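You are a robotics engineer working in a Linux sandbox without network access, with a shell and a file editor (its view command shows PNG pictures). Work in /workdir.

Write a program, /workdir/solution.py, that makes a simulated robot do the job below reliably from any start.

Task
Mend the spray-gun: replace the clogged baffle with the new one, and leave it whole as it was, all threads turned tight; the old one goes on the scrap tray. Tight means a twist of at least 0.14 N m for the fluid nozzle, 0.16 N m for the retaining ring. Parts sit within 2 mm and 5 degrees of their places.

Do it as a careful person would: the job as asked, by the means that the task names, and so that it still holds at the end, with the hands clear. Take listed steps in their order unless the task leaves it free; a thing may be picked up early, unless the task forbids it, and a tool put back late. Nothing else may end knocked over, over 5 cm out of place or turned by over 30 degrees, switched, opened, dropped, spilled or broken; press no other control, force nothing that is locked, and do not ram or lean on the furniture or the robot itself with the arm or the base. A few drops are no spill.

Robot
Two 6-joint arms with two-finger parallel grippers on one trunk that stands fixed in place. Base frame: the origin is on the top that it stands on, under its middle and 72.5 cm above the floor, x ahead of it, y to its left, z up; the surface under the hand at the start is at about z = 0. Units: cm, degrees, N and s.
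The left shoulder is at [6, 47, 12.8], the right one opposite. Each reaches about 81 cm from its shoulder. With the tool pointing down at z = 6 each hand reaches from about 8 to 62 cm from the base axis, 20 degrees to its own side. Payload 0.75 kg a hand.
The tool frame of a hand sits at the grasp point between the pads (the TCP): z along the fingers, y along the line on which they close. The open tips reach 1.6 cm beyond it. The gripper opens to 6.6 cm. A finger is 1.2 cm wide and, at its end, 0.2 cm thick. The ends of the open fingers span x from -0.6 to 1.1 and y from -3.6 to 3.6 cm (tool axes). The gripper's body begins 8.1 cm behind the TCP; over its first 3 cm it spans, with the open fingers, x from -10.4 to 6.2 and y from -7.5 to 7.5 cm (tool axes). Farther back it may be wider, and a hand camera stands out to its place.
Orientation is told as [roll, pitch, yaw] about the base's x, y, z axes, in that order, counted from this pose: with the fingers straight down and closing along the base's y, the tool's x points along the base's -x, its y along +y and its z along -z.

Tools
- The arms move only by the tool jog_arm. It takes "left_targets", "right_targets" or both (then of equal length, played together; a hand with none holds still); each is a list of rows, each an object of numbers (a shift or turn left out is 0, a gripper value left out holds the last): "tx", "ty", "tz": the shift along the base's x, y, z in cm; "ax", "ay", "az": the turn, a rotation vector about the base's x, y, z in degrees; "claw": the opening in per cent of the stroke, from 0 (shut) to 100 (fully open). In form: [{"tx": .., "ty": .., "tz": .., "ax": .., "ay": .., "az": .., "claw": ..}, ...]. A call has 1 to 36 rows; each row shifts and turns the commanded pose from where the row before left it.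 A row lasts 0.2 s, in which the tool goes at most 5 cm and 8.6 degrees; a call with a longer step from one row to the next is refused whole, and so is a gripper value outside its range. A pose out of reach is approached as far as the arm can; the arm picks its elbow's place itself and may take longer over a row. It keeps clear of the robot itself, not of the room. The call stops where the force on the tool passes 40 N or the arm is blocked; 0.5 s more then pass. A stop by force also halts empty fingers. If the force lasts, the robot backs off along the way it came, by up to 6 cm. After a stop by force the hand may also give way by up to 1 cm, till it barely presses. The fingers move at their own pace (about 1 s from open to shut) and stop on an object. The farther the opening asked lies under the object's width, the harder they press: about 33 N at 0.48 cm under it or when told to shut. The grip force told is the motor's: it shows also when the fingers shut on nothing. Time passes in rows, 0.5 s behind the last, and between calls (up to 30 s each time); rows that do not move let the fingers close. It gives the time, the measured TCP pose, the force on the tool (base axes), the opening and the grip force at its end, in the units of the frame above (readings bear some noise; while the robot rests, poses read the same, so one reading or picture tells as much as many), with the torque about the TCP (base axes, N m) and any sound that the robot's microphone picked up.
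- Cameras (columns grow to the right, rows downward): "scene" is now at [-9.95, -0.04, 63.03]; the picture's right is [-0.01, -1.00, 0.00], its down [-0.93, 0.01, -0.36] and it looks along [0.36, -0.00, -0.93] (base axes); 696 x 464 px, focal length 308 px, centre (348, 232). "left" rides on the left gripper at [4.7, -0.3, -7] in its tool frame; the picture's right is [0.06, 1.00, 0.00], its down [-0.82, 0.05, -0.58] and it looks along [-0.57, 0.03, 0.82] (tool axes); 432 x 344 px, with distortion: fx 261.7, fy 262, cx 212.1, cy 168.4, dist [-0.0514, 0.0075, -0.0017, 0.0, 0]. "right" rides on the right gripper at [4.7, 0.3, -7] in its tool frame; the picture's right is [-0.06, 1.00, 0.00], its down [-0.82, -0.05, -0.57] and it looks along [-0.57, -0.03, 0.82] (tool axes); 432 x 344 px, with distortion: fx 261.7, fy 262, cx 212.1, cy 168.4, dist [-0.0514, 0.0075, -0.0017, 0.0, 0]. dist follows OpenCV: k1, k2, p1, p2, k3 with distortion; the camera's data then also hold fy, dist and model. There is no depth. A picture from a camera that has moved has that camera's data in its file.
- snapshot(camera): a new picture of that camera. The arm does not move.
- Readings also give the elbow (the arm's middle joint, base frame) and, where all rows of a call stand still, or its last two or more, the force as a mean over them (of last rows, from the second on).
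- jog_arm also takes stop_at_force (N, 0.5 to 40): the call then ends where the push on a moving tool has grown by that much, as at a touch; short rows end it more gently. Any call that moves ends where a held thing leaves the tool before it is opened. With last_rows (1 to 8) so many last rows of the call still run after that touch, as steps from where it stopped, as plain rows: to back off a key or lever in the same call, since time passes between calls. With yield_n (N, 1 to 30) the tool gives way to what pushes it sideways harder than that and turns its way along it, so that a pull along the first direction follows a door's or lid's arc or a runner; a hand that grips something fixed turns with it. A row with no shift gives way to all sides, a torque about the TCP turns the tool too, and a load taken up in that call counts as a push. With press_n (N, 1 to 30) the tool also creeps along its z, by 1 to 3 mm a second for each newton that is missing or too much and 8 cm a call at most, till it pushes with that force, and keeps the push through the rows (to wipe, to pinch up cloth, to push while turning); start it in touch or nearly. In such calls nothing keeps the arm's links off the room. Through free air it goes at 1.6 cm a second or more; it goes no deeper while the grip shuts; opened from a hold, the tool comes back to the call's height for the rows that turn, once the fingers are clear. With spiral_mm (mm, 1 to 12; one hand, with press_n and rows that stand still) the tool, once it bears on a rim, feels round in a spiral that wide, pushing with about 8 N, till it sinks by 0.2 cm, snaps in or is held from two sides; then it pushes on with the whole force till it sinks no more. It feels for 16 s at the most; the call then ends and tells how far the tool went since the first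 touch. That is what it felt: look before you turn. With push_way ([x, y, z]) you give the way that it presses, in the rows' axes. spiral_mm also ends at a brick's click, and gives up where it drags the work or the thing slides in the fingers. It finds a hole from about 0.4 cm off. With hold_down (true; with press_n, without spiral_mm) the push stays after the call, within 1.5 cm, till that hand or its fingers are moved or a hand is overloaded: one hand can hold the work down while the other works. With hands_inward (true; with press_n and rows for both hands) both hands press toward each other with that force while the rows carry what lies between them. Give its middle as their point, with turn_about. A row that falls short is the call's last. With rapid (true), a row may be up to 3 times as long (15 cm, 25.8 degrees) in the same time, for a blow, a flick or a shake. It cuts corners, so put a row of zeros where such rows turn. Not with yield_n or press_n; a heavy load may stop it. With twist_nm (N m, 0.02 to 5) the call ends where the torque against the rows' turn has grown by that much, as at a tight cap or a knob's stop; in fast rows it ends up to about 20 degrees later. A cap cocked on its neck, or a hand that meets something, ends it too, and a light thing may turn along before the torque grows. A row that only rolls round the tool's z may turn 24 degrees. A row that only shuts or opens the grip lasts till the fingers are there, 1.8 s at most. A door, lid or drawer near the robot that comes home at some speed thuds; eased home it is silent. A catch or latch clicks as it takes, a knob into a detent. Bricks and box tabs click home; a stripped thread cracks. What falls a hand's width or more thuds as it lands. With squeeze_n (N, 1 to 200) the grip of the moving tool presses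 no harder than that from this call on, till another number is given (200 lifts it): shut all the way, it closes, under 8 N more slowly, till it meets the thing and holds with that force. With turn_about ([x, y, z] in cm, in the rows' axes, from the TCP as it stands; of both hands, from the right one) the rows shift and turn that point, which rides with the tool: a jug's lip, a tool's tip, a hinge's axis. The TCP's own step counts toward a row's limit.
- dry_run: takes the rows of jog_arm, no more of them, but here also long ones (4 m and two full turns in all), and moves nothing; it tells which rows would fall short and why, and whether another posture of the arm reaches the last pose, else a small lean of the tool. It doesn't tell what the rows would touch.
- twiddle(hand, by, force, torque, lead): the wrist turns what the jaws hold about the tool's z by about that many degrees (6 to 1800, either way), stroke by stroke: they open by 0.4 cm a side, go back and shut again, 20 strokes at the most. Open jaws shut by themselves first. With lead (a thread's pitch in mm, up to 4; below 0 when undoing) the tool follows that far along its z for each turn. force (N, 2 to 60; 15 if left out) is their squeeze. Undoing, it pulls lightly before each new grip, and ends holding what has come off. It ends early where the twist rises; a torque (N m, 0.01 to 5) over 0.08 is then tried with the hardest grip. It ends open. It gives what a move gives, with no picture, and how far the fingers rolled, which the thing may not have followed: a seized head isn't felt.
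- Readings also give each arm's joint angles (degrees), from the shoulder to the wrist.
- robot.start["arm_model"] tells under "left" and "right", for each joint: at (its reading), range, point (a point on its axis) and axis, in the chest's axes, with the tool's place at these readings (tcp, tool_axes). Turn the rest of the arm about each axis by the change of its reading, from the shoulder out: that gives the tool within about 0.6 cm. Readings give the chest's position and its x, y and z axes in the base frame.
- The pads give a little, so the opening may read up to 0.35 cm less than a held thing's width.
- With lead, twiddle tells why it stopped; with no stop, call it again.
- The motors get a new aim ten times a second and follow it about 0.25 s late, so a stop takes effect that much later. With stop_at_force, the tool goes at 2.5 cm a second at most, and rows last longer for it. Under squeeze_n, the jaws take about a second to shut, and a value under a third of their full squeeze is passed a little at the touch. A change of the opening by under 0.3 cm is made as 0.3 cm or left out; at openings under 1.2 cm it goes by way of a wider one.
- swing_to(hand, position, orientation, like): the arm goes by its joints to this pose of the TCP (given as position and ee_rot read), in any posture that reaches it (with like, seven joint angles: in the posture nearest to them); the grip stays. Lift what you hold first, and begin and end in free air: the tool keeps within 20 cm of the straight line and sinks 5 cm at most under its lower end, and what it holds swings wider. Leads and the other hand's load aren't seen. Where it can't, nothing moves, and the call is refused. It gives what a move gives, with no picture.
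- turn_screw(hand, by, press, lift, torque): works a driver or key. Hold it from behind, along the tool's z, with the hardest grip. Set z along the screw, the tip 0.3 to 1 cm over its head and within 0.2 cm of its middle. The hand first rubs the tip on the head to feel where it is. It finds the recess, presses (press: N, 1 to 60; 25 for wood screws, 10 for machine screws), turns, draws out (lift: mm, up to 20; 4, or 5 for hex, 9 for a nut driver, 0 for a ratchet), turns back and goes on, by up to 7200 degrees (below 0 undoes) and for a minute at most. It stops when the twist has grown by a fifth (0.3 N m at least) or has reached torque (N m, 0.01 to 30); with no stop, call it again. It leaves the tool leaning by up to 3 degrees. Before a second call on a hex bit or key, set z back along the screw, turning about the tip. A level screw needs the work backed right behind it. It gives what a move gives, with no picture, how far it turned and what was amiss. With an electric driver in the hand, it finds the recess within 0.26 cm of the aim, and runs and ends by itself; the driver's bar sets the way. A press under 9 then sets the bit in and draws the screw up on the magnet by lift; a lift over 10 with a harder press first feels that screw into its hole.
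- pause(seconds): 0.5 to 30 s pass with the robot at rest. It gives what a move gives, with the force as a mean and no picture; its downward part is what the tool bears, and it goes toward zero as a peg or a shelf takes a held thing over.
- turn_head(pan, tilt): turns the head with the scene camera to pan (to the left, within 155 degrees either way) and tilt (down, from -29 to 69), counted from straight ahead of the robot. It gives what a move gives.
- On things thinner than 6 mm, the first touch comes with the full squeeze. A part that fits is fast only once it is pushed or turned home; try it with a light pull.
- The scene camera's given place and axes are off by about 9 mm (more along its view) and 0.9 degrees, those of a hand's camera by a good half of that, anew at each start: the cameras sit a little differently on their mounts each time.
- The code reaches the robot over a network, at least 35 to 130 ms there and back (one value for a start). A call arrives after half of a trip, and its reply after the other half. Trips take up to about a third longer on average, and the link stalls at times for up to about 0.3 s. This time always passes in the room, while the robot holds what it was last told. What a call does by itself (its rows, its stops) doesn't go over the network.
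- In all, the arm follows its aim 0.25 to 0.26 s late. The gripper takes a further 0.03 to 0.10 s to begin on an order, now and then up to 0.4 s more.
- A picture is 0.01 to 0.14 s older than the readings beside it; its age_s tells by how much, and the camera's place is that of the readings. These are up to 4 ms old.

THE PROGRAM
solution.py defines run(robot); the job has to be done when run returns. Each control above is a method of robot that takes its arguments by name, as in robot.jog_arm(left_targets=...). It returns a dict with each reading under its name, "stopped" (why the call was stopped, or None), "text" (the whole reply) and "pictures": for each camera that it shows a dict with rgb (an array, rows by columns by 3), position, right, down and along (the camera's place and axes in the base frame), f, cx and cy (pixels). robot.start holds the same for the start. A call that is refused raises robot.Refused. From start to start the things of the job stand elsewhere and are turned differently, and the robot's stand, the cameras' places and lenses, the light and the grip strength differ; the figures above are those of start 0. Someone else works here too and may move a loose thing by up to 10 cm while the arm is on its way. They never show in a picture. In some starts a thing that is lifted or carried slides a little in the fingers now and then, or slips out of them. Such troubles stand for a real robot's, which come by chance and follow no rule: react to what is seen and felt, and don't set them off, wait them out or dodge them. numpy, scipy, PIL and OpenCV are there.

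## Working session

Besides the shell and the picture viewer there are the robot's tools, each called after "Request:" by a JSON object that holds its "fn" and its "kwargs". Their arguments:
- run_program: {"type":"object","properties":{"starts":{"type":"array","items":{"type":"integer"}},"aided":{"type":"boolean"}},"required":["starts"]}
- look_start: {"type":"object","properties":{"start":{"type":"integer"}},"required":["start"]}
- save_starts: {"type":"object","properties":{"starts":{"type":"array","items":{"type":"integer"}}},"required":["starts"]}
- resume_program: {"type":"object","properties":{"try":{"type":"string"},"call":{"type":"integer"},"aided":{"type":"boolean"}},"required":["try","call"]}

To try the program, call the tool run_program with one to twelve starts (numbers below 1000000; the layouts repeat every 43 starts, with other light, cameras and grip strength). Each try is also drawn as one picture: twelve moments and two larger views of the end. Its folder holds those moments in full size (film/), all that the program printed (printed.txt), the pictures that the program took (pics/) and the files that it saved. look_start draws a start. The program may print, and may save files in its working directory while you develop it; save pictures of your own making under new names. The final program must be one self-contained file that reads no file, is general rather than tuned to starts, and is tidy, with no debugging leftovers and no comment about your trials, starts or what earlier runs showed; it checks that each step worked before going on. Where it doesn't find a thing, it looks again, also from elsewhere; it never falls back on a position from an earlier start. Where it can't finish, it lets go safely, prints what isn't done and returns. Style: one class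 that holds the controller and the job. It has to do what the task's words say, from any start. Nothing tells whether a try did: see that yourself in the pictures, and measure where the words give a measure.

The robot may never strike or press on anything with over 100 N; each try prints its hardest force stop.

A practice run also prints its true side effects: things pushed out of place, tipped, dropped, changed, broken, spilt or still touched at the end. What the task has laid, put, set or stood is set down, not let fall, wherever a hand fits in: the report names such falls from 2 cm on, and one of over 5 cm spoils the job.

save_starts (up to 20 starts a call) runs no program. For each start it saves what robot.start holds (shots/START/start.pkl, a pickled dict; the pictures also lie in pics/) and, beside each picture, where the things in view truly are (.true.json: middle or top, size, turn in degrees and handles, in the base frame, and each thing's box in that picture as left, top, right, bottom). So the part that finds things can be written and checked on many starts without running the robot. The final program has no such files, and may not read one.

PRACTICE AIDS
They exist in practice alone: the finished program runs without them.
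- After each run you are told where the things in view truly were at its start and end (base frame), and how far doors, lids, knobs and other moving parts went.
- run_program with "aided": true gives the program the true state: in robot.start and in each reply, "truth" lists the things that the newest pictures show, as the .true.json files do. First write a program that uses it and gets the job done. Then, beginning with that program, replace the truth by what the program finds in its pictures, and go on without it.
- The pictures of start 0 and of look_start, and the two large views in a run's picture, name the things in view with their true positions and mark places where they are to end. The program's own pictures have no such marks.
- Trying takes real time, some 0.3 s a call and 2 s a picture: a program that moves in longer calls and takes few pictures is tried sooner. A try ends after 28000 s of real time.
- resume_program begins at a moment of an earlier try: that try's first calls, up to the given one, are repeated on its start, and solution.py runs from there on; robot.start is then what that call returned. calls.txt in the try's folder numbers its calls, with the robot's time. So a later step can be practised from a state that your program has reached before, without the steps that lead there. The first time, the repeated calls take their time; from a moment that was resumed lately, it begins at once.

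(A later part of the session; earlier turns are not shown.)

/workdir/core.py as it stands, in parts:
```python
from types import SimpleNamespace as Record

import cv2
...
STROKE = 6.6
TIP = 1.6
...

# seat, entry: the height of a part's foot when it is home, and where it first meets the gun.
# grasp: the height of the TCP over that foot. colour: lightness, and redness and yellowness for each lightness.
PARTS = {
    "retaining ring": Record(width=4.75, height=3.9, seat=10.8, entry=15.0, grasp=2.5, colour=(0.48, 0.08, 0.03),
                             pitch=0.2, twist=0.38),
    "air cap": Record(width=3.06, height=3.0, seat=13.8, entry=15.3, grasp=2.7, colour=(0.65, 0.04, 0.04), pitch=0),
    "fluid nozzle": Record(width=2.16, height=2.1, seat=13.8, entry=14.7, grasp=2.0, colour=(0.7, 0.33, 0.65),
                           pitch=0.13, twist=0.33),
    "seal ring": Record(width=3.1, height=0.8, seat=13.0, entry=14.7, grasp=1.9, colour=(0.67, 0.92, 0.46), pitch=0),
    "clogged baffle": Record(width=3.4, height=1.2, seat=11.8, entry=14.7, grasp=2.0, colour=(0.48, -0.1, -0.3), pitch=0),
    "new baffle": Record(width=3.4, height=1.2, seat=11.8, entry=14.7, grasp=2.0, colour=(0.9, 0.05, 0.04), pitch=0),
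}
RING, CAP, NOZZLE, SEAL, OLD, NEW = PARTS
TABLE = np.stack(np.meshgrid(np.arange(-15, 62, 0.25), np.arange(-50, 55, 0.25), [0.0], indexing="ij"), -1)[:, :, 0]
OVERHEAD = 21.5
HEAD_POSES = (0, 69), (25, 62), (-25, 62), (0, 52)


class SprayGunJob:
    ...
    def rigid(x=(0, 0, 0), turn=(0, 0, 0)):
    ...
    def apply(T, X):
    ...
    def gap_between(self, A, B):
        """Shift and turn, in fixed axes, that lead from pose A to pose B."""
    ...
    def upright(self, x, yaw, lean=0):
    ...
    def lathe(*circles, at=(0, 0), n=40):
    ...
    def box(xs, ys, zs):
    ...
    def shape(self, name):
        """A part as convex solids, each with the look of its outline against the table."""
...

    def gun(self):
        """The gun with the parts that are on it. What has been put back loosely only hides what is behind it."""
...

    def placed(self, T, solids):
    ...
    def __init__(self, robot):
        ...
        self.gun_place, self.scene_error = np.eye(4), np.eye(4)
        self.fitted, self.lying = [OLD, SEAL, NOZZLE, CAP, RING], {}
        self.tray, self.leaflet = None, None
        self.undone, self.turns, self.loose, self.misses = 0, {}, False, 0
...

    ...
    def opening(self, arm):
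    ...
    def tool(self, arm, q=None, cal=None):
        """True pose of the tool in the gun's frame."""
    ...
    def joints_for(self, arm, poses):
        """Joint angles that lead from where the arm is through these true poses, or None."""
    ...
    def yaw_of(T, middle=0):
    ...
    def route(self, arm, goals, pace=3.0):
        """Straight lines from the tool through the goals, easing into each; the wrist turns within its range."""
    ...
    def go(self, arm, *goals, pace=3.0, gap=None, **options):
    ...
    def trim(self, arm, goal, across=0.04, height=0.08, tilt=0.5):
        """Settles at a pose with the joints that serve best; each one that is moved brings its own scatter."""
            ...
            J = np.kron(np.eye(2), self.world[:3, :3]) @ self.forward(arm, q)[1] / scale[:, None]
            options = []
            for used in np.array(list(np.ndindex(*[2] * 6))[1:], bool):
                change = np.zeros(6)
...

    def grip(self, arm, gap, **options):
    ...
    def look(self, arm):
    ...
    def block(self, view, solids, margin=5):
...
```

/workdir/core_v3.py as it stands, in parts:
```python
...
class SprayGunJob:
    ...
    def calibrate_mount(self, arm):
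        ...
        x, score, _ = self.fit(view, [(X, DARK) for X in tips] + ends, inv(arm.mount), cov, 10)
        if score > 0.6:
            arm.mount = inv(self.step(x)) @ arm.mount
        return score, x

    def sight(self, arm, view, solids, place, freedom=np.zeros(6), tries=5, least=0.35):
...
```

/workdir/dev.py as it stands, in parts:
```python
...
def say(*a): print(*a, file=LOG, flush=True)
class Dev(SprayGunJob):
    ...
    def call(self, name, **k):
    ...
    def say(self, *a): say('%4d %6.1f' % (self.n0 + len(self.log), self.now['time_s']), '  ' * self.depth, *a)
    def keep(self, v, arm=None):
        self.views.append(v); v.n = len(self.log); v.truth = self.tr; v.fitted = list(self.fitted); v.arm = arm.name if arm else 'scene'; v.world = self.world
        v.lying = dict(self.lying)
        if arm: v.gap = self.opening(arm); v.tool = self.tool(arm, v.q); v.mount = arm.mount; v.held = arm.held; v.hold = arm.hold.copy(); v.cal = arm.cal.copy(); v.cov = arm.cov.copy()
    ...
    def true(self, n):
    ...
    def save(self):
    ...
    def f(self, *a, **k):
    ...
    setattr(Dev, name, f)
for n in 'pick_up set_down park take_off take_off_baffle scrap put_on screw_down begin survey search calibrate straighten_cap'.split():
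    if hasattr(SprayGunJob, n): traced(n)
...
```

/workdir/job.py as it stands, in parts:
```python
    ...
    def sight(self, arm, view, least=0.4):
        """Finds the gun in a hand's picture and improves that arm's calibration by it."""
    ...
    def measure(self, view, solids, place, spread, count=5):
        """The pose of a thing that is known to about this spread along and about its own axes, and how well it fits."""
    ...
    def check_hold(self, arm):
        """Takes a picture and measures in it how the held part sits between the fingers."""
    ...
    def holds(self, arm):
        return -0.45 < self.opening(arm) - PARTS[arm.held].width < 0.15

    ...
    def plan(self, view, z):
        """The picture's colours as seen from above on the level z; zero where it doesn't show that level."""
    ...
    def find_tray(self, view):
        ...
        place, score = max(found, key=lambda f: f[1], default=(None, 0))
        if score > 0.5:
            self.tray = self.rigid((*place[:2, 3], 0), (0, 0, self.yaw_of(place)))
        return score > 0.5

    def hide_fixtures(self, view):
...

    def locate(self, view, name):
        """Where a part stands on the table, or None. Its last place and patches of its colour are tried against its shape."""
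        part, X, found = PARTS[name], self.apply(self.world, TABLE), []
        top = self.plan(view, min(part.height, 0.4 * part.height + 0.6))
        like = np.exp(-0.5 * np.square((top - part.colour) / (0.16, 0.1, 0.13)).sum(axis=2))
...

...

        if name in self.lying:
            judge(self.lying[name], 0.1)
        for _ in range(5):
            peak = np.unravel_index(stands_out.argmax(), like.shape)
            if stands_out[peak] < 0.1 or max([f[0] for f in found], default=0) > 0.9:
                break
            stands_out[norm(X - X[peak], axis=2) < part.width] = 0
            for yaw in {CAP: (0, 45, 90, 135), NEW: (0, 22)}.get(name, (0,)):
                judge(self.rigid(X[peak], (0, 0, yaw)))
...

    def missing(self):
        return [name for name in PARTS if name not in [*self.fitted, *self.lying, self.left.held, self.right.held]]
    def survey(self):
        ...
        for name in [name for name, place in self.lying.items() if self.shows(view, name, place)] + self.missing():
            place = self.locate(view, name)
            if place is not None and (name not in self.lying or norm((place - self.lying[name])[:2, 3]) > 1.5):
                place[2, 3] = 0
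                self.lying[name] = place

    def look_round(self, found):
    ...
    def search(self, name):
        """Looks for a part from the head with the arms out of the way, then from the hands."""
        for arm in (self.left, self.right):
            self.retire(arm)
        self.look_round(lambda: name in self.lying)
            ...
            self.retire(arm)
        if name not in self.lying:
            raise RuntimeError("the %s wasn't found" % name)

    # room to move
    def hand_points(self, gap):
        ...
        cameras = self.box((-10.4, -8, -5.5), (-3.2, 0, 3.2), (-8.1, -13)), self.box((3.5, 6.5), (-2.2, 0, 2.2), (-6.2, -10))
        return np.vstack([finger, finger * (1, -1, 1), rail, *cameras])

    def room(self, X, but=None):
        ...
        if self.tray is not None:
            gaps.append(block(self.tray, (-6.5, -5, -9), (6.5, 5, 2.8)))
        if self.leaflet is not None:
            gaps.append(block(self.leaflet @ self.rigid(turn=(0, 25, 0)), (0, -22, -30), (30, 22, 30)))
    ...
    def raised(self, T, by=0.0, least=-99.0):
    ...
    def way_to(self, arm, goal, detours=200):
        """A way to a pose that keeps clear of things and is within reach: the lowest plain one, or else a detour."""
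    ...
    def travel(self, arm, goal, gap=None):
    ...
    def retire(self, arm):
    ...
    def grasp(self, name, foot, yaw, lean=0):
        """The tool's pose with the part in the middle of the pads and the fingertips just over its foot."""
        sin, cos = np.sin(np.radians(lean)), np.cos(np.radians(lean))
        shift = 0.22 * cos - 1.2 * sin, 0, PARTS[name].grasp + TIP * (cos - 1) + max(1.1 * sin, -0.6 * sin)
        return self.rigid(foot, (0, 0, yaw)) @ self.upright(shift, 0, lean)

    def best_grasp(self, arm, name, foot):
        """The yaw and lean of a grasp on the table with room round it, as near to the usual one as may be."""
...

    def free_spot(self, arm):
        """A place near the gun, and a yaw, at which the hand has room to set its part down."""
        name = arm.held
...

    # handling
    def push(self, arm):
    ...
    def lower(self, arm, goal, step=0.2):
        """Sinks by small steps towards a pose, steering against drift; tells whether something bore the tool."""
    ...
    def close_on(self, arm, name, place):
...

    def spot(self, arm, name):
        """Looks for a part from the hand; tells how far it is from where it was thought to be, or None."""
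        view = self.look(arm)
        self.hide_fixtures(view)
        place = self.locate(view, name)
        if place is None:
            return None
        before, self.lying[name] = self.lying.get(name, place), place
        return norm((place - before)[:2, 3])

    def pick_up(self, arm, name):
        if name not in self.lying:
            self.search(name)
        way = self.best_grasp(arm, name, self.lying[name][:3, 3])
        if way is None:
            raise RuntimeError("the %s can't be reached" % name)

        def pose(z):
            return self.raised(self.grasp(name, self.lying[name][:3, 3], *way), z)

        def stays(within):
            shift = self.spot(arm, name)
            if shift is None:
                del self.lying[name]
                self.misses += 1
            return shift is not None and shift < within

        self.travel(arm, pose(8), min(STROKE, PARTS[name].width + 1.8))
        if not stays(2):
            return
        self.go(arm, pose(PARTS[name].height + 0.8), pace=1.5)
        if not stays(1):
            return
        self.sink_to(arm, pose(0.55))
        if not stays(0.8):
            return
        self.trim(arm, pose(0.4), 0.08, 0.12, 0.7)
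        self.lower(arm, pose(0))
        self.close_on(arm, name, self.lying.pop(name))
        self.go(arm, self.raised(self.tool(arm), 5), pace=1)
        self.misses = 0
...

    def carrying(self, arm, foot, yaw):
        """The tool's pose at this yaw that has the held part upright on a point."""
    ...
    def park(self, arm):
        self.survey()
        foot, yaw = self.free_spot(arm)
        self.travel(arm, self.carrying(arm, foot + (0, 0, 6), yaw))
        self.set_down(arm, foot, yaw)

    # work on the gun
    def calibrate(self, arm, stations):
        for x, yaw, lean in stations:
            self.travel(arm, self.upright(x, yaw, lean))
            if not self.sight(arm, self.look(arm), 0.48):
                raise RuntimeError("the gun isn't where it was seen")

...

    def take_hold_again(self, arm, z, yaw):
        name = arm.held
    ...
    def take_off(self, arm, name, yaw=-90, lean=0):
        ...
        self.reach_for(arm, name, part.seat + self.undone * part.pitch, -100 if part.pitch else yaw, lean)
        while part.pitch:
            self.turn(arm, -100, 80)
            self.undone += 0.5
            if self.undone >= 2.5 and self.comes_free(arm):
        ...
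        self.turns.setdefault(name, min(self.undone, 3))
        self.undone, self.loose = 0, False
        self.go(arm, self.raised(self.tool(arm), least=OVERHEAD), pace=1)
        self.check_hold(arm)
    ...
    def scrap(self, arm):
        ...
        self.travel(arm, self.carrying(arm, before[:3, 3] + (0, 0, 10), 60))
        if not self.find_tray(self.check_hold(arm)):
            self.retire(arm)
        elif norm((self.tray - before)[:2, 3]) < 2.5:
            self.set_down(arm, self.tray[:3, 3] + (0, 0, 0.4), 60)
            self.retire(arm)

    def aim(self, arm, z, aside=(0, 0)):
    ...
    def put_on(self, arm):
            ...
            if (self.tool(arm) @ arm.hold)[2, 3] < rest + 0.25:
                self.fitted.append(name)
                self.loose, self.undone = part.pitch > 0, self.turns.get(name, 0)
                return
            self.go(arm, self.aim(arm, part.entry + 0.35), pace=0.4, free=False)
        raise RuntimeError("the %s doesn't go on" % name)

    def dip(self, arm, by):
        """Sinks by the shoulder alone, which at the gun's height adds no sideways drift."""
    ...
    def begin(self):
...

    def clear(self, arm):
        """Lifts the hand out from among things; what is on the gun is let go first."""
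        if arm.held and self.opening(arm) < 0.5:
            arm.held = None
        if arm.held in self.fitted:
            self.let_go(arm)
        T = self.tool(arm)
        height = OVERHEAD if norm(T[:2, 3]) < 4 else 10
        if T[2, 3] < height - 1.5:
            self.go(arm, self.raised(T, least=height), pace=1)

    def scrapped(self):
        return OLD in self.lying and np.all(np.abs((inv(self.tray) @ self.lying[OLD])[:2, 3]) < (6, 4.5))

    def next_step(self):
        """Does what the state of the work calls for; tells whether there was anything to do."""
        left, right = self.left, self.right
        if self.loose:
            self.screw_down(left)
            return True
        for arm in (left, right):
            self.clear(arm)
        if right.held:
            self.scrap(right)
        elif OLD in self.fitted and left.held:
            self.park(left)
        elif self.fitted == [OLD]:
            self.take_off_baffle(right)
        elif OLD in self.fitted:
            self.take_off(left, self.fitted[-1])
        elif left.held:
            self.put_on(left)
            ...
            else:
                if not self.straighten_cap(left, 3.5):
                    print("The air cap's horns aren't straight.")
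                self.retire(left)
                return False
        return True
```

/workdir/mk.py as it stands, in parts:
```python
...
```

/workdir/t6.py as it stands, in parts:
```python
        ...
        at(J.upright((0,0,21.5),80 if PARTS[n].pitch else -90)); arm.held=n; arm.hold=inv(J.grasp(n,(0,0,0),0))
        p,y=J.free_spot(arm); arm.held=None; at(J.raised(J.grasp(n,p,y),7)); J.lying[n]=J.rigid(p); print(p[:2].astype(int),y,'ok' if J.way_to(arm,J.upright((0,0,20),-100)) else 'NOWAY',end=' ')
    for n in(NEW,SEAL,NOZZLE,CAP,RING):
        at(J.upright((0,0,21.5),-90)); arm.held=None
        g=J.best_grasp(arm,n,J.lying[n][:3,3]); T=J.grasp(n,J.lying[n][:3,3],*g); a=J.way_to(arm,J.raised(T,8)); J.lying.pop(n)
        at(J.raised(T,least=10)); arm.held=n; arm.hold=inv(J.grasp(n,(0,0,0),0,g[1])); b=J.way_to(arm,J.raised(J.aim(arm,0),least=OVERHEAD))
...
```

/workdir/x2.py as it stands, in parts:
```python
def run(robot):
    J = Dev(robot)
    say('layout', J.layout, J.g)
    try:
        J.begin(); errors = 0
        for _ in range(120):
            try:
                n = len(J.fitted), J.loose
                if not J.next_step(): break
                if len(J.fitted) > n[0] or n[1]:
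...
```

```bash
cd /workdir && python3 - <<'E'
c=open('core.py').read(); j=open('job.py').read()
def rep(s,a,b):
    assert s.count(a)==1,(s.count(a),a)
    return s.replace(a,b)
def between(s,a,b,new):
    i=s.index(a); k=s.index(b,i) if b else len(s)
    return s[:i]+new+s[k:]
c=rep(c,"from types import SimpleNamespace as Record\n","from contextlib import suppress\nfrom types import SimpleNamespace as Record\n")
c=between(c,"# seat, entry:","RING, CAP, NOZZLE",'''# seat, entry: the height of a part's foot when it is home, and where it first meets the gun.
# grasp: the height of the TCP over that foot. colour: lightness, and redness and yellowness for each lightness.
# tilts: how it can come to rest after a fall. waist: where on its axis it is taken then.
PARTS = {
    "retaining ring": Record(width=4.75, height=3.9, seat=10.8, entry=15.0, grasp=2.5, colour=(0.48, 0.08, 0.03),
                             tilts=(90, 180), waist=2.0, pitch=0.2, twist=0.38),
    "air cap": Record(width=3.06, height=3.0, seat=13.8, entry=15.3, grasp=2.7, colour=(0.65, 0.04, 0.04),
                      tilts=(97, 180), waist=1.5, pitch=0),
    "fluid nozzle": Record(width=2.16, height=2.1, seat=13.8, entry=14.7, grasp=2.0, colour=(0.7, 0.33, 0.65),
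                           tilts=(90, 138), waist=0.55, pitch=0.13, twist=0.33),
    "seal ring": Record(width=3.1, height=0.8, seat=13.0, entry=14.7, grasp=1.9, colour=(0.67, 0.92, 0.46),
                        tilts=(90,), waist=0.4, pitch=0),
    "clogged baffle": Record(width=3.4, height=1.2, seat=11.8, entry=14.7, grasp=2.0, colour=(0.48, -0.1, -0.3),
                             tilts=(90,), waist=0.6, pitch=0),
    "new baffle": Record(width=3.4, height=1.2, seat=11.8, entry=14.7, grasp=2.0, colour=(0.9, 0.05, 0.04),
                         tilts=(90,), waist=0.6, pitch=0),
}
''')
c=rep(c,"""    def gun(self):""",'''    def resting(self, name, tilt):
        """A part's pose as it rests at this tilt, with its waist over the origin and its top toward x."""
        T = self.rigid(turn=(0, tilt, 0)) @ self.rigid((0, 0, -PARTS[name].waist))
        T[2, 3] -= min(self.apply(T, X)[:, 2].min() for X, _ in self.shape(name))
        return T

    def gun(self):''')
c=rep(c,"""        self.fitted, self.lying = [OLD, SEAL, NOZZLE, CAP, RING], {}
""","""        self.fitted, self.lying, self.fallen = [OLD, SEAL, NOZZLE, CAP, RING], {}, {}
""")
j=rep(j,"PARTS[arm.held].width < 0.15","PARTS[arm.held].width < 0.05")
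j=rep(j,"""        if score > 0.5:
            self.tray = self.rigid((*place[:2, 3], 0), (0, 0, self.yaw_of(place)))
        return score > 0.5
""","""        if score > 0.6:
            self.tray = self.rigid((*place[:2, 3], 0), (0, 0, self.yaw_of(place)))
        return score > 0.6
""")
j=between(j,"    def locate(self","    def missing(",'''    def locate(self, view, name, level=0.0):
        """A part's place and tilt, or None. Its last place and patches of its colour are tried against its shape."""
        part, X, found = PARTS[name], self.apply(self.world, TABLE + (0, 0, level)), []
        top = self.plan(view, level + min(part.height, 0.4 * part.height + 0.6))
        like = np.exp(-0.5 * np.square((top - part.colour) / (0.16, 0.1, 0.13)).sum(axis=2))
        for other in self.lying.keys() - {name}:
            like[norm((X - self.lying[other][:3, 3])[..., :2], axis=2) < PARTS[other].width / 2 + 0.3] = 0
        size = int(part.width * 3)
        inside = cv2.blur(like, (size, size))
        stands_out = inside - cv2.blur(like, (3 * size, 3 * size))
        ways = [(0, yaw) for yaw in {CAP: (0, 45, 90, 135), NEW: (0, 22)}.get(name, (0,))]
        ways += [(tilt, yaw) for tilt in part.tilts * (name in self.fallen) for yaw in range(0, 360 if tilt < 180 else 1, 30)]

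        def judge(guess, tilt, credit=0.0):
            own = self.resting(name, tilt)
            solids = self.placed(own, self.shape(name))[::1 if (inv(guess @ own) @ view.pose)[2, 3] > 0 else -1]
            place, score = self.measure(view, solids, guess, (0.5, 0.5, 0.25, 0.6, 0.6, 10), 4)
            colour = inside.flat[norm((X - place[:3, 3])[..., :2], axis=2).argmin()]
            found.append((score + 0.5 * colour + credit if score > 0.42 - credit else 0, place, tilt))

        if name in self.lying and name not in self.fallen:
            judge(self.lying[name], 0, 0.1)
        for _ in range(5):
            peak = np.unravel_index(stands_out.argmax(), like.shape)
            if stands_out[peak] < 0.1 or max([f[0] for f in found], default=0) > 0.9:
                break
            stands_out[norm(X - X[peak], axis=2) < part.width] = 0
            for tilt, yaw in ways:
                judge(self.rigid(X[peak], (0, 0, yaw)), tilt)
        score, place, tilt = max(found, key=lambda f: f[0], default=(0, None, 0))
        return (self.rigid(place[:3, 3], (0, 0, self.yaw_of(place))), tilt) if score > 0.65 else None

    def note(self, name, place, tilt):
        self.lying[name] = place
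        if name in self.fallen:
            self.fallen[name] = tilt

''')
j=rep(j,"""            place = self.locate(view, name)
            if place is not None and (name not in self.lying or norm((place - self.lying[name])[:2, 3]) > 1.5):
                place[2, 3] = 0
                self.lying[name] = place
""","""            found = self.locate(view, name)
            if found and (name not in self.lying or norm((found[0] - self.lying[name])[:2, 3]) > 1.5):
                found[0][2, 3] = 0
                self.note(name, *found)
""")
j=rep(j,"""        if name not in self.lying:
            raise RuntimeError("the %s wasn't found" % name)
""","""        if name not in self.lying:
            self.fallen[name] = 0
            raise RuntimeError("the %s wasn't found" % name)
""")
j=rep(j,"""        return np.vstack([finger, finger * (1, -1, 1), rail, *cameras])""",
"""        return np.vstack([finger, finger * (1, -1, 1), rail, *cameras, self.box((-3.5, 3.5), (-3.5, 3.5), (-17, -21))])""")
j=rep(j,"""            gaps.append(block(self.tray, (-6.5, -5, -9), (6.5, 5, 2.8)))
""","""            hollow = block(self.tray, (-5.8, -4.3, -9), (5.8, 4.3, 9))
            gaps.append(np.maximum(block(self.tray, (-6.5, -5, -9), (6.5, 5, 2.8)), -hollow))
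""")
j=rep(j,"""        shift = 0.22 * cos - 1.2 * sin, 0, PARTS[name].grasp + TIP * (cos - 1) + max(1.1 * sin, -0.6 * sin)
        return self.rigid(foot, (0, 0, yaw)) @ self.upright(shift, 0, lean)
""","""        ahead = (0.22 + max(sin / 2, 0)) * cos - 1.2 * sin
        height = PARTS[name].grasp + TIP * (cos - 1) + max(1.1 * sin, -0.6 * sin)
        return self.rigid(foot, (0, 0, yaw)) @ self.upright((ahead, 0, height), 0, lean)
""")
j=between(j,"    def best_grasp(","    def free_spot(",'''    def grasp_lying(self, name, yaw, lean):
        """A grasp on the table. A part that has toppled is taken at its waist, and the yaw counts from its axis."""
        place, tilt = self.lying[name], self.fallen.get(name)
        if not tilt:
            return self.grasp(name, place[:3, 3], yaw, lean)
        waist = self.apply(self.resting(name, tilt), np.array([0, 0, PARTS[name].waist]))
        return place @ self.upright(waist, yaw, lean) @ self.rigid((-0.3, 0, -1))

    def best_grasp(self, arm, name):
        """The yaw and lean with room round them that are nearest to the usual ones, or to a toppled part's axis."""
        tilt, X, options = self.fallen.get(name), self.hand_points(PARTS[name].width + 1.8), []
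        if tilt:
            yaws = range(0, 360, 180 if tilt < 180 else 30)
            ways = [(-lean * (1 if yaw >= 180 else -1) / 10, yaw, lean) for yaw in yaws for lean in range(-36, 37, 12)]
        else:
            usual = -90 * arm.hand + (name == CAP) * self.yaw_of(self.lying[name])
            ways = [(abs(turn) / 90 + abs(lean) / 8, usual + turn * arm.hand, lean)
                    for lean in (0, 15, -15, 30, 42) for turn in range(-165, 181, 15)]
        for cost, yaw, lean in ways:
            T = self.grasp_lying(name, yaw, lean)
            room = self.room(np.array([self.apply(self.raised(T, z), X) for z in (0, 3, 6, 9)]), name).min()
            if room > -0.2:
                options.append((cost + 4 * max(0, 1.8 - room) + self.misses * self.random.random(), yaw, lean))
        for _, yaw, lean in sorted(options):
            if self.reaches(arm, self.grasp_lying(name, yaw, lean)):
                return yaw, lean
        raise RuntimeError("the %s can't be reached" % name)

    def reaches(self, arm, T):
        return self.joints_for(arm, self.route(arm, [self.raised(T, 9), T], 8)) is not None

''')
j=rep(j,'''    def free_spot(self, arm):
        """A place near the gun, and a yaw, at which the hand has room to set its part down."""''',
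'''    def free_spot(self, arm, leans=(0,)):
        """A place near the gun, a yaw and a lean at which the hand has room to set its part down."""''')
j=between(j,"        options = []\n        for yaw in arm.hand * np.array([-90","    # handling",'''        for lean in leans:
            options = []
            for turn in (0, -45, 45, -90, 90) + (135, 180, -135) * bool(lean):
                yaw = (turn - 90) * arm.hand
                X = self.apply(self.grasp(name, (0, 0, 0), yaw, lean), self.hand_points(PARTS[name].width + 1.8))
                X = np.vstack([X, self.lathe((3, 0), n=8)])
                room = np.min([self.room(spots[:, None] + X + (0, 0, z)) for z in (0, 8, 16)], axis=0)
                options += [(cost[i] + 8 * max(0, 3 - room[i]) + abs(turn) / 10, i, yaw) for i in np.flatnonzero(room > 1)]
            for _, i, yaw in sorted(options)[:200]:
                T = self.grasp(name, spots[i], yaw, lean)
                if self.reaches(arm, T) and self.way_to(arm, self.raised(T, 6), 20):
                    return spots[i], yaw, lean
        raise RuntimeError("there is no room for the %s" % name)

''')
j=between(j,"    def spot(self","    def carrying(",'''    def spot(self, arm, name):
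        """Looks for a part from the hand; tells how far it is from where it was thought to be, or None."""
        view = self.look(arm)
        self.hide_fixtures(view)
        found = self.locate(view, name)
        if not found:
            return None
        before = self.lying.get(name, found[0])
        self.note(name, *found)
        return norm((found[0] - before)[:2, 3])

    def pick_up(self, arm, name):
        """Comes down on a part, looking on the way, and breaks off if it lies otherwise than planned for."""
        if name not in self.lying:
            self.search(name)
        part, tilt, way = PARTS[name], self.fallen.get(name, 0), self.best_grasp(arm, name)

        def pose(z):
            return self.raised(self.grasp_lying(name, *way), z)

        def stays(within):
            before, shift = pose(0), self.spot(arm, name)
            if shift is None:
                del self.lying[name]
                self.misses += 1
                return False
            return shift < within and self.fallen.get(name, 0) == tilt and norm(self.gap_between(before, pose(0))[3:]) < 15 * within

        self.travel(arm, pose(8), min(STROKE, part.width + 1.8))
        if not stays(2):
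            return
        self.go(arm, pose((part.width if tilt else part.height) + 0.8), pace=1.5)
        if not stays(1):
            return
        self.sink_to(arm, pose(0.55))
        if not tilt and not stays(0.8):
            return
        self.trim(arm, pose(0.4), 0.08, 0.12, 0.7)
        self.lower(arm, pose(0))
        self.close_on(arm, name, self.lying.pop(name) @ self.resting(name, tilt))
        self.go(arm, self.raised(self.tool(arm), 5), pace=1)
        if tilt:
            self.lay_down(arm, (-1 if way[0] >= 180 else 1) * np.array([38, 26, 14, 0]))
        else:
            self.misses = 0
            self.fallen.pop(name, None)
            self.check_hold(arm)

''')
j=rep(j,"""        foot, yaw = self.free_spot(arm)
        self.travel(arm, self.carrying(arm, foot + (0, 0, 6), yaw))
        self.set_down(arm, foot, yaw)
""","""        foot, yaw, _ = self.free_spot(arm)
        self.travel(arm, self.carrying(arm, foot + (0, 0, 6), yaw))
        self.set_down(arm, foot, yaw)

    def lay_down(self, arm, leans=(0,)):
        \"\"\"Lowers a part, however it sits in the fingers, until the table bears it, and lets it settle there.\"\"\"
        name, (foot, yaw, lean) = arm.held, self.free_spot(arm, leans)
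        T = self.grasp(name, foot, yaw, lean)
        self.travel(arm, self.raised(T, 6))
        self.sink_to(arm, self.raised(T, 3))
        self.lower(arm, self.raised(T, -1.5), 0.25)
        self.let_go(arm)
        self.lying[name], self.fallen[name] = self.rigid(foot), 0
        self.go(arm, self.raised(self.tool(arm), 8), pace=1.5)
        self.spot(arm, name)
""")
j=rep(j,"""    def take_hold_again(""",'''    def take_deeper(self, arm):
        """Eases the grip, sinks until the fingertips meet the ledge under the part, and grips again."""
        name, place = arm.held, self.tool(arm) @ arm.hold
        self.grip(arm, PARTS[name].width + 0.15)
        self.lower(arm, self.raised(self.tool(arm), -0.6), 0.15)
        self.close_on(arm, name, place)

    def take_hold_again(''')
j=rep(j,"""        while part.pitch:
            self.turn(arm, -100, 80)
""","""        if name == OLD and not self.misses:
            self.take_deeper(arm)
        while part.pitch:
            self.turn(arm, -100, 80)
""")
j=rep(j,"self.undone, self.loose = 0, False\n        self.go(arm, self.raised(self.tool(arm), least=OVERHEAD)","self.undone, self.loose, self.misses = 0, False, 0\n        self.go(arm, self.raised(self.tool(arm), least=OVERHEAD)")
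j=rep(j,"""        if not self.find_tray(self.check_hold(arm)):
            self.retire(arm)
        elif norm((self.tray - before)[:2, 3]) < 2.5:
            self.set_down(arm, self.tray[:3, 3] + (0, 0, 0.4), 60)
            self.retire(arm)
""","""        if not self.find_tray(self.check_hold(arm)) and not self.misses:
            self.misses += 1
            self.retire(arm)
        elif norm((self.tray - before)[:2, 3]) < 2.5:
            self.set_down(arm, self.tray[:3, 3] + (0, 0, 0.4), 60)
            self.misses = 0
            self.retire(arm)
""")
j=between(j,"    def clear(self","    def next_step(",'''    def clear(self, arm):
        """Lifts the hand out from among things; what is on the gun is let go first."""
        if arm.held in self.fitted:
            self.let_go(arm)
        T = self.tool(arm)
        height = OVERHEAD if norm(T[:2, 3]) < 4 else 10
        if T[2, 3] < height - 1.5:
            self.go(arm, self.raised(T, least=height), pace=1)

    def recover(self, arm):
        """After a trouble the hand ends empty and clear, and a part that it lost is looked for on the gun."""
        name, lost = arm.held, arm.held and arm.held not in self.fitted and self.opening(arm) < 0.5
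        if lost:
            arm.held, self.fallen[name] = None, 0
        self.clear(arm)
        if arm.held:
            self.lay_down(arm)
        elif lost and norm(self.tool(arm)[:2, 3]) < 10:
            rest = PARTS[name].seat + 3 * PARTS[name].pitch
            self.travel(arm, self.upright((0, 0, OVERHEAD), self.yaw_of(self.tool(arm)), 26 * (arm is self.right)), STROKE)
            found = self.locate(self.look(arm), name, rest)
            if found and not found[1] and norm(found[0][:3, 3] - (0, 0, rest)) < 0.5:
                del self.fallen[name]
                self.mounted(name)

    def scrapped(self):
        """A baffle that fell into the tray is to be set down anew, unless the hand can't get at it."""
        inside = OLD in self.lying and np.all(np.abs((inv(self.tray) @ self.lying[OLD])[:2, 3]) < (6, 4.5))
        return inside and (OLD not in self.fallen or self.misses > 2)

''')
j=rep(j,"""                self.fitted.append(name)
                self.loose, self.undone = part.pitch > 0, self.turns.get(name, 0)
                return
""","""                self.mounted(name)
                return
""")
j=rep(j,"""    def dip(self""",'''    def mounted(self, name):
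        self.fitted.append(name)
        self.loose, self.undone = PARTS[name].pitch > 0 and NEW in self.fitted, self.turns.get(name, 0)

    def dip(self''')
j=rep(j,"""                if not self.straighten_cap(left, 3.5):
                    print("The air cap's horns aren't straight.")
                self.retire(left)
                return False
        return True
""","""                if not self.straighten_cap(left, 3):
                    print("Not done: the air cap's horns aren't straight.")
                self.retire(left)
                return False
        return True

    def work(self):
        troubles = 0
        for _ in range(200):
            try:
                if not self.next_step():
                    return
            except (RuntimeError, self.robot.Refused) as trouble:
                troubles, self.misses = troubles + 1, self.misses + 1
                if troubles > 15 or self.misses > 6:
                    raise
                print("Trying again: %s." % trouble)
                for arm in (self.left, self.right):
                    with suppress(RuntimeError, self.robot.Refused):
                        self.recover(arm)
        raise RuntimeError("the work doesn't get on")

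    def give_up(self, trouble):
        print("Giving up: %s." % trouble)
        for arm in (self.left, self.right):
            for action in (self.recover, self.retire):
                with suppress(RuntimeError, self.robot.Refused):
                    action(arm)
        if not self.scrapped():
            print("Not done: the clogged baffle isn't on the scrap tray.")
        for name in (NEW, SEAL, NOZZLE, CAP, RING):
            if name not in self.fitted:
                print("Not done: the %s isn't on the gun." % name)
        if self.fitted and (self.loose or self.undone > 0.4):
            print("Not done: the %s isn't tight." % self.fitted[-1])

    def run(self):
        try:
            self.begin()
            self.work()
        except (RuntimeError, self.robot.Refused) as trouble:
            self.give_up(trouble)
""")
open('core.py','w').write(c); open('job.py','w').write(j)
E
grep -n "misses" job.py
```

```text
321:                options.append((cost + 4 * max(0, 1.8 - room) + self.misses * self.random.random(), yaw, lean))
413:                self.misses += 1
433:            self.misses = 0
549:        if name == OLD and not self.misses:
563:        self.undone, self.loose, self.misses = 0, False, 0
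580:        if not self.find_tray(self.check_hold(arm)) and not self.misses:
581:            self.misses += 1
585:            self.misses = 0
727:        return inside and (OLD not in self.fallen or self.misses > 2)
769:                troubles, self.misses = troubles + 1, self.misses + 1
770:                if troubles > 15 or self.misses > 6:
```

```bash
cd /workdir && python3 - <<'E'
j=open('job.py').read(); d=open('dev.py').read()
def rep(s,a,b):
    assert s.count(a)==1,(s.count(a),a)
    return s.replace(a,b)
j=rep(j,"""            self.travel(arm, self.upright(x, yaw, lean))
            if not self.sight(arm, self.look(arm), 0.48):
                raise""","""            for aside in (0, 0, 0), (1, 1, 1), (-1, -1, 2):
                self.travel(arm, self.upright(np.add(x, aside), yaw, lean))
                if self.sight(arm, self.look(arm), 0.48):
                    break
            else:
                raise""")
j=rep(j,"""            self.fallen[name] = 0
            raise RuntimeError("the %s wasn't found" % name)
""","""            raise RuntimeError("the %s wasn't found" % name)
""")
j=rep(j,'''then from the hands."""
''','''then from the hands."""
        self.fallen.setdefault(name, 0)
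''')
d=rep(d,"""    def locate(self, view, name):
        self.scores = []; r = super().locate(view, name)
        self.say('locate', len(self.views) - 1, view.arm, name, sorted(self.scores)[::-1][:3], None if r is None else r[:3, 3], self.true(name)); return r
""","""    def locate(self, view, name, *a):
        self.scores = []; r = super().locate(view, name, *a)
        self.say('locate', len(self.views) - 1, view.arm, name, *a, sorted(self.scores)[::-1][:3], r and (r[0][:3, 3], round(self.yaw_of(r[0])), r[1]), self.true(name)); return r
    def next_step(self):
        n = len(self.fitted), self.loose
        try: r = super().next_step()
        except Exception as e:
            self.depth = 0; self.say('!! ERROR', e); say(traceback.format_exc()); raise
        if len(self.fitted) > n[0] or n[1]:
            self.call('snapshot', camera='left'); self.say('placed', self.fitted[-1], self.loose, round(self.undone * 360), self.true(self.fitted[-1]), '| cap', self.true(CAP))
        return r
""")
d=rep(d,"v.lying = dict(self.lying)","v.lying = dict(self.lying); v.fallen = dict(self.fallen)")
d=rep(d,"straighten_cap'.split()","straighten_cap lay_down recover take_deeper give_up'.split()")
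open('job.py','w').write(j); open('dev.py','w').write(d)
open('x2.py','w').write('''def run(robot):
    J = Dev(robot)
    say('layout', J.layout, J.g)
    try:
        J.run(); print('end', len(J.log), J.fitted, J.loose, J.scrapped())
    except Exception as e:
        say(traceback.format_exc()); print('crashed', len(J.log), repr(e))
    finally: J.save()
''')
E
sed -i 's/p,y=J.free_spot(arm)/p,y,_=J.free_spot(arm)/; s/g=J.best_grasp(arm,n,J.lying\[n\]\[:3,3\])/g=J.best_grasp(arm,n)/' t6.py; sed -i 's/J.lying\[n\]=J.rigid(p)/J.lying[n]=J.rigid(p,(0,0,y+90))/' t6.py
(python3 t6.py 0 1 2 3 4 5 6 7 8 9 > tmp/t6a.txt 2>&1 &) ; sleep 1; python3 t6.py 10 11 12 13 14 15 16 17 18 19 > tmp/t6b.txt 2>&1; sleep 5; cat tmp/t6a.txt tmp/t6b.txt
```

```text
0 True gun [12.  8.] new [-5. 17.] [ 8 14] -90 ok [-14  10] -90 ok [12  0] -90 ok [-20  16] -90 ok (np.float64(-120.0), 0) (np.float64(-90.0), 0) (np.float64(-90.0), 0) (np.float64(-90.0), 0) (np.float64(-90.0), 0)  6s
1 True gun [12.  4.] new [ 9. -9.] [ 8 14] -90 ok [-10  13] -90 ok [12  6] -90 ok [-2 19] -90 ok (np.float64(-165.0), 15) (np.float64(-90.0), 0) (np.float64(-90.0), 0) (np.float64(-90.0), 0) (np.float64(-90.0), 0)  6s
2 True gun [12.  9.] new [-9. 19.] [ 8 14] -90 ok [-14   9] -90 ok [-22  12] -90 ok [10  7] -90 ok (np.float64(-90.0), 0) (np.float64(-75.0), 0) (np.float64(-90.0), 0) (np.float64(-90.0), 0) (np.float64(-90.0), 0)  6s
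3 True gun [13. 10.] new [ 6. 10.] [-14   8] -90 ok [14  1] -90 ok [12 19] -90 ok [-22  15] -90 ok (np.float64(90.0), 0) (np.float64(-90.0), 0) (np.float64(-90.0), 0) (np.float64(-90.0), 0) (np.float64(-90.0), 0)  6s
4 True gun [21.  8.] new [-7. 11.] [12  7] -90 ok [14 -1] -90 ok [ 8 15] -90 ok [-18  10] -90 ok (np.float64(-195.0), 0) (np.float64(-90.0), 0) (np.float64(-90.0), 0) (np.float64(-90.0), 0) (np.float64(-90.0), 0)  6s
5 True gun [12.  9.] new [13.  7.] [-14   9] -90 ok [14 -4] -90 ok [ 8 16] -90 ok [ 0 16] -45 ok (np.float64(-75.0), 0) (np.float64(-135.0), 0) (np.float64(-90.0), 0) (np.float64(-90.0), 0) (np.float64(-90.0), 0)  5s
6 True gun [26.  4.] new [-1. 16.] [-12  12] -90 ok [-14   4] -90 ok [ 8 23] -90 ok [-24  14] -90 ok (np.float64(-135.0), 0) (np.float64(-90.0), 0) (np.float64(-90.0), 0) (np.float64(-90.0), 0) (np.float64(-90.0), 0)  7s
7 True gun [12.  9.] new [ 3. 23.] [-10  12] -90 ok [ 8 13] -90 ok [-22   7] -90 ok [-22  15] -90 ok (np.float64(-90.0), 0) (np.float64(-90.0), 0) (np.float64(-90.0), 0) (np.float64(-90.0), 0) (np.float64(-90.0), 0)  6s
8 True gun [13.  9.] new [-9.  4.] [-16  12] -90 ok [-22   6] -135 ok [ 0 16] -45 ok [12 -4] -135 ok (np.float64(-180.0), -15) (np.float64(-135.0), 0) (np.float64(-135.0), 0) (np.float64(-135.0), 0) (np.float64(-90.0), 0)  6s
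9 True gun [13.  9.] new [16. 17.] [12  7] -90 ok [16 -1] -90 ok [-10  12] -90 ok [-20   8] -90 ok (np.float64(-90.0), 0) (np.float64(-90.0), 0) (np.float64(-90.0), 0) (np.float64(-90.0), 0) (np.float64(-90.0), 0)  6s
10 True gun [22. 10.] new [-12.   5.] [12  7] -90 ok [14 -1] -90 ok [ 8 15] -90 ok [ 0 16] -45 ok (np.float64(-165.0), 0) (np.float64(-135.0), 0) (np.float64(-90.0), 0) (np.float64(-90.0), 0) (np.float64(-90.0), 0)  6s
11 True gun [23.  8.] new [-10.   3.] [12  7] -90 ok [ 8 15] -90 ok [ 0 19] -90 ok [-10  14] -90 ok (np.float64(-165.0), -15) (np.float64(-90.0), 0) (np.float64(-90.0), 0) (np.float64(-90.0), 0) (np.float64(-90.0), 0)  6s
12 True gun [27.  9.] new [ 3. 14.] [12  7] -90 ok [-10  12] -90 ok [-14   4] -90 ok [14 15] -90 ok (np.float64(-60.0), 0) (np.float64(-90.0), 0) (np.float64(-90.0), 0) (np.float64(-90.0), 0) (np.float64(-90.0), 0)  7s
13 True gun [22.  4.] new [ 1. 13.] [-10  12] -90 ok [10 20] -90 ok [ 2 24] -90 ok [-8 20] -90 ok (np.float64(45.0), 0) (np.float64(-90.0), 0) (np.float64(-90.0), 0) (np.float64(-90.0), 0) (np.float64(-90.0), 0)  7s
14 True gun [22.  4.] new [-11.  23.] [12  7] -90 ok [-10  12] -90 ok [ 8 15] -90 ok [ 0 19] -90 ok (np.float64(-90.0), 0) (np.float64(-90.0), 0) (np.float64(-90.0), 0) (np.float64(-90.0), 0) (np.float64(-90.0), 0)  7s
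15 True gun [18.  5.] new [ 4. 23.] [-10  12] -90 ok [-20  14] -90 ok [ 8 13] -90 ok [-2 16] -135 ok (np.float64(-90.0), 0) (np.float64(-135.0), 0) (np.float64(-75.0), 0) (np.float64(-90.0), 0) (np.float64(-90.0), 0)  6s
16 True gun [11.  4.] new [ 2. 19.] [12  7] -90 ok [-10  14] -90 ok [12 16] -90 ok [-20  15] -90 ok (np.float64(-90.0), 0) (np.float64(-90.0), 0) (np.float64(-90.0), 0) (np.float64(-90.0), 0) (np.float64(-90.0), 0)  6s
17 True gun [21.  3.] new [ 0. 23.] [12  7] -90 ok [-10  12] -90 ok [ 8 15] -90 ok [16 18] -90 ok (np.float64(-90.0), 0) (np.float64(-90.0), 0) (np.float64(-90.0), 0) (np.float64(-90.0), 0) (np.float64(-90.0), 0)  7s
18 True gun [27.  4.] new [6. 9.] [-10  12] -90 ok [ 0 19] -90 ok [-14   5] -90 ok [10 20] -90 ok (np.float64(-165.0), 15) (np.float64(-90.0), 0) (np.float64(-90.0), 0) (np.float64(-90.0), 0) (np.float64(-90.0), 0)  7s
19 True gun [12.  9.] new [-0. 13.] [-14   9] -90 ok [-20  16] -90 ok [-10  17] -90 ok [-20   4] -135 ok (np.float64(-90.0), 15) (np.float64(-120.0), 0) (np.float64(-90.0), 0) (np.float64(-90.0), 0) (np.float64(-90.0), 0)  6s
```

```bash
cd /workdir && python3 - <<'E'
j=open('job.py').read()
def rep(s,a,b):
    assert s.count(a)==1,(s.count(a),a)
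    return s.replace(a,b)
j=rep(j,"""        if name in self.lying and name not in self.fallen:
            judge(self.lying[name], 0, 0.1)
        for _ in range(5):
            peak = np.unravel_index(stands_out.argmax(), like.shape)
            if stands_out[peak] < 0.1 or max([f[0] for f in found], default=0) > 0.9:
                break
""","""        if name in self.lying:
            judge(self.lying[name], self.fallen.get(name, 0), 0.03 if name in self.fallen else 0.1)
        for tried in range(5):
            peak = np.unravel_index(stands_out.argmax(), like.shape)
            sure = max([f[0] for f in found], default=0) > 0.9 and (tried or name not in self.fallen)
            if sure or stands_out[peak] < 0.1:
                break
""")
open('job.py','w').write(j)
E
python3 mk.py x2.py && python3 -c "import solution"
```

```text
(no output)
```

Request:
{"fn": "run_program", "kwargs": {"starts": [52,53,54,57,58,59,60,61,45,48,50,46], "aided": true}}

```text
start 52: the program ran to its end; ended at 962 s after 670 calls; force stops 0; side effects: none; picture: runs/017_start52/film.png
truly, at the start (base frame, cm): new baffle middle [28.3, 25.6, 0.6], turned 179.0 degrees; air cap middle [12.0, 9.0, 15.3], turned -90.0 degrees; retaining ring middle [12.0, 9.0, 12.7], turned -90.0 degrees; scrap tray middle [23.3, -19.9, 1.4], turned 1.0 degrees; leaflet middle [45.8, 3.6, 13.3], turned -94.0 degrees
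truly, at the end (base frame, cm): air cap middle [12.0, 9.0, 15.3], turned -90.0 degrees; fluid nozzle middle [12.0, 9.0, 14.9], turned 110.0 degrees; retaining ring middle [12.0, 9.0, 12.7], turned 106.0 degrees; clogged baffle middle [23.1, -19.9, 1.0], turned -108.0 degrees; scrap tray middle [23.3, -19.9, 1.4], turned 1.0 degrees
Trying again: the fingers didn't get the clogged baffle.
end 670 ['new baffle', 'seal ring', 'fluid nozzle', 'air cap', 'retaining ring'] False True

start 53: the program ran to its end; ended at 895 s after 624 calls; force stops 0; side effects: none; picture: runs/017_start53/film.png
truly, at the start (base frame, cm): new baffle middle [10.1, 14.1, 0.6], turned 98.0 degrees; air cap middle [22.0, 9.0, 15.3], turned -90.0 degrees; retaining ring middle [22.0, 9.0, 12.7], turned -90.0 degrees; scrap tray middle [20.6, -18.1, 1.4], turned 61.0 degrees; leaflet middle [53.3, 11.1, 13.3], turned -83.0 degrees
truly, at the end (base frame, cm): air cap middle [22.0, 9.0, 15.3], turned -90.0 degrees; fluid nozzle middle [22.0, 9.0, 14.9], turned 123.0 degrees; retaining ring middle [22.0, 9.0, 12.7], turned 89.0 degrees; clogged baffle middle [20.4, -18.1, 1.0], turned -106.0 degrees; scrap tray middle [20.6, -18.1, 1.4], turned 61.0 degrees
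end 624 ['new baffle', 'seal ring', 'fluid nozzle', 'air cap', 'retaining ring'] False True

start 54: the simulator could not run this start; take another

start 57: the program ran to its end; ended at 947 s after 642 calls; force stops 0; side effects: none; picture: runs/017_start57/film.png
truly, at the start (base frame, cm): new baffle middle [11.6, 26.6, 0.6], turned 162.0 degrees; air cap middle [22.0, 4.0, 15.3], turned -90.0 degrees; fluid nozzle middle [22.0, 4.0, 14.8], turned -90.0 degrees; retaining ring middle [22.0, 4.0, 12.7], turned -90.0 degrees; scrap tray middle [19.9, -20.9, 1.4], turned 139.0 degrees; leaflet middle [55.8, 16.2, 13.3], turned -86.0 degrees
truly, at the end (base frame, cm): air cap middle [22.0, 4.0, 15.3], turned -88.0 degrees; fluid nozzle middle [22.0, 4.0, 14.9], turned 108.0 degrees; retaining ring middle [22.0, 4.0, 12.7], turned 89.0 degrees; clogged baffle middle [19.8, -21.1, 1.0], turned -109.0 degrees; scrap tray middle [19.9, -20.9, 1.4], turned 139.0 degrees
end 642 ['new baffle', 'seal ring', 'fluid nozzle', 'air cap', 'retaining ring'] False True

start 58: the program ran to its end; ended at 942 s after 630 calls; force stops 0; side effects: none; picture: runs/017_start58/film.png
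truly, at the start (base frame, cm): new baffle middle [21.4, 27.3, 0.6], turned -35.0 degrees; air cap middle [17.0, 4.0, 15.3], turned -90.0 degrees; retaining ring middle [17.0, 4.0, 12.7], turned -90.0 degrees; scrap tray middle [26.2, -22.2, 1.4], turned 52.0 degrees; leaflet middle [39.5, 12.7, 13.3], turned -95.0 degrees
truly, at the end (base frame, cm): air cap middle [17.0, 4.0, 15.3], turned -89.0 degrees; fluid nozzle middle [17.0, 4.0, 14.9], turned 124.0 degrees; retaining ring middle [17.0, 4.0, 12.7], turned 103.0 degrees; clogged baffle middle [25.0, -22.7, 1.0], turned -109.0 degrees; scrap tray middle [25.7, -21.7, 1.4], turned 52.0 degrees; leaflet middle [39.5, 12.7, 13.3], turned -95.0 degrees
end 630 ['new baffle', 'seal ring', 'fluid nozzle', 'air cap', 'retaining ring'] False True

start 59: the program ran to its end; ended at 1115 s after 802 calls; force stops 0; side effects: none; picture: runs/017_start59/film.png
truly, at the start (base frame, cm): new baffle middle [14.7, 23.3, 0.6], turned 88.0 degrees; air cap middle [12.0, 4.0, 15.3], turned -90.0 degrees; retaining ring middle [12.0, 4.0, 12.7], turned -90.0 degrees; scrap tray middle [9.1, -25.2, 1.4], turned 96.0 degrees; leaflet middle [41.6, 13.8, 13.3], turned -94.0 degrees
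truly, at the end (base frame, cm): air cap middle [12.0, 4.0, 15.3], turned -89.0 degrees; fluid nozzle middle [12.0, 4.0, 14.8], turned 103.0 degrees; retaining ring middle [12.0, 4.0, 12.7], turned 88.0 degrees; clogged baffle middle [8.4, -24.9, 1.0], turned -107.0 degrees; scrap tray middle [8.4, -24.7, 1.4], turned 96.0 degrees; leaflet middle [41.6, 13.8, 13.3], turned -94.0 degrees
end 802 ['new baffle', 'seal ring', 'fluid nozzle', 'air cap', 'retaining ring'] False True

start 60: the simulator could not run this start; take another

start 61: the program ran to its end; ended at 1007 s after 687 calls; force stops 0; side effects: none; picture: runs/017_start61/film.png
truly, at the start (base frame, cm): new baffle middle [33.5, 13.2, 0.6], turned 95.0 degrees; air cap middle [27.0, 4.0, 15.3], turned -90.0 degrees; fluid nozzle middle [27.0, 4.0, 14.8], turned -90.0 degrees; retaining ring middle [27.0, 4.0, 12.7], turned -90.0 degrees; scrap tray middle [34.5, -20.8, 1.4], turned 142.0 degrees; leaflet middle [58.4, 12.3, 13.3], turned -81.0 degrees
truly, at the end (base frame, cm): air cap middle [27.0, 4.0, 15.3], turned -89.0 degrees; fluid nozzle middle [27.0, 4.0, 14.8], turned 107.0 degrees; retaining ring middle [27.0, 4.0, 12.7], turned 89.0 degrees; clogged baffle middle [34.7, -20.7, 1.0], turned -110.0 degrees; scrap tray middle [34.5, -20.8, 1.4], turned 142.0 degrees
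end 687 ['new baffle', 'seal ring', 'fluid nozzle', 'air cap', 'retaining ring'] False True

start 45: the simulator could not run this start; take another

start 48: the program ran to its end; ended at 885 s after 602 calls; force stops 0; side effects: none; picture: runs/017_start48/film.png
truly, at the start (base frame, cm): new baffle middle [25.4, 15.9, 0.6], turned -89.0 degrees; air cap middle [12.0, 9.0, 15.3], turned -90.0 degrees; retaining ring middle [12.0, 9.0, 12.7], turned -90.0 degrees; scrap tray middle [9.7, -19.0, 1.4], turned 95.0 degrees; leaflet middle [43.5, 10.2, 13.3], turned -76.0 degrees
truly, at the end (base frame, cm): air cap middle [12.0, 9.0, 15.3], turned -89.0 degrees; fluid nozzle middle [12.0, 9.0, 14.8], turned 107.0 degrees; retaining ring middle [12.0, 9.0, 12.7], turned 104.0 degrees; clogged baffle middle [9.6, -19.2, 1.0], turned -109.0 degrees; scrap tray middle [9.6, -18.9, 1.4], turned 95.0 degrees; leaflet middle [43.5, 10.2, 13.3], turned -76.0 degrees
end 602 ['new baffle', 'seal ring', 'fluid nozzle', 'air cap', 'retaining ring'] False True

start 50: the program ran to its end; ended at 993 s after 687 calls; force stops 0; side effects: none; picture: runs/017_start50/film.png
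truly, at the start (base frame, cm): new baffle middle [15.5, 31.8, 0.6], turned 57.0 degrees; air cap middle [12.0, 9.0, 15.3], turned -90.0 degrees; retaining ring middle [12.0, 9.0, 12.7], turned -90.0 degrees; scrap tray middle [7.0, -25.6, 1.4], turned 58.0 degrees; leaflet middle [35.6, 8.9, 13.3], turned -91.0 degrees
truly, at the end (base frame, cm): air cap middle [12.0, 9.0, 15.3], turned -89.0 degrees; fluid nozzle middle [12.0, 9.0, 14.9], turned 110.0 degrees; retaining ring middle [12.0, 9.0, 12.7], turned 105.0 degrees; clogged baffle middle [8.7, -24.3, 1.0], turned -108.0 degrees; scrap tray middle [7.8, -25.9, 1.4], turned 58.0 degrees; leaflet middle [35.6, 8.9, 13.3], turned -91.0 degrees
end 687 ['new baffle', 'seal ring', 'fluid nozzle', 'air cap', 'retaining ring'] False True

start 46: the program ran to its end; ended at 902 s after 612 calls; force stops 0; side effects: none; picture: runs/017_start46/film.png
truly, at the start (base frame, cm): new baffle middle [18.0, 19.1, 0.6], turned -115.0 degrees; air cap middle [12.0, 9.0, 15.3], turned -90.0 degrees; retaining ring middle [12.0, 9.0, 12.7], turned -90.0 degrees; scrap tray middle [13.4, -15.5, 1.4], turned -32.0 degrees; leaflet middle [43.2, 5.2, 13.3], turned -83.0 degrees
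truly, at the end (base frame, cm): air cap middle [12.0, 9.0, 15.3], turned -90.0 degrees; fluid nozzle middle [12.0, 9.0, 14.9], turned 123.0 degrees; retaining ring middle [12.0, 9.0, 12.7], turned 90.0 degrees; clogged baffle middle [13.1, -15.6, 1.0], turned -104.0 degrees; scrap tray middle [13.4, -15.5, 1.4], turned -32.0 degrees
end 612 ['new baffle', 'seal ring', 'fluid nozzle', 'air cap', 'retaining ring'] False True
```

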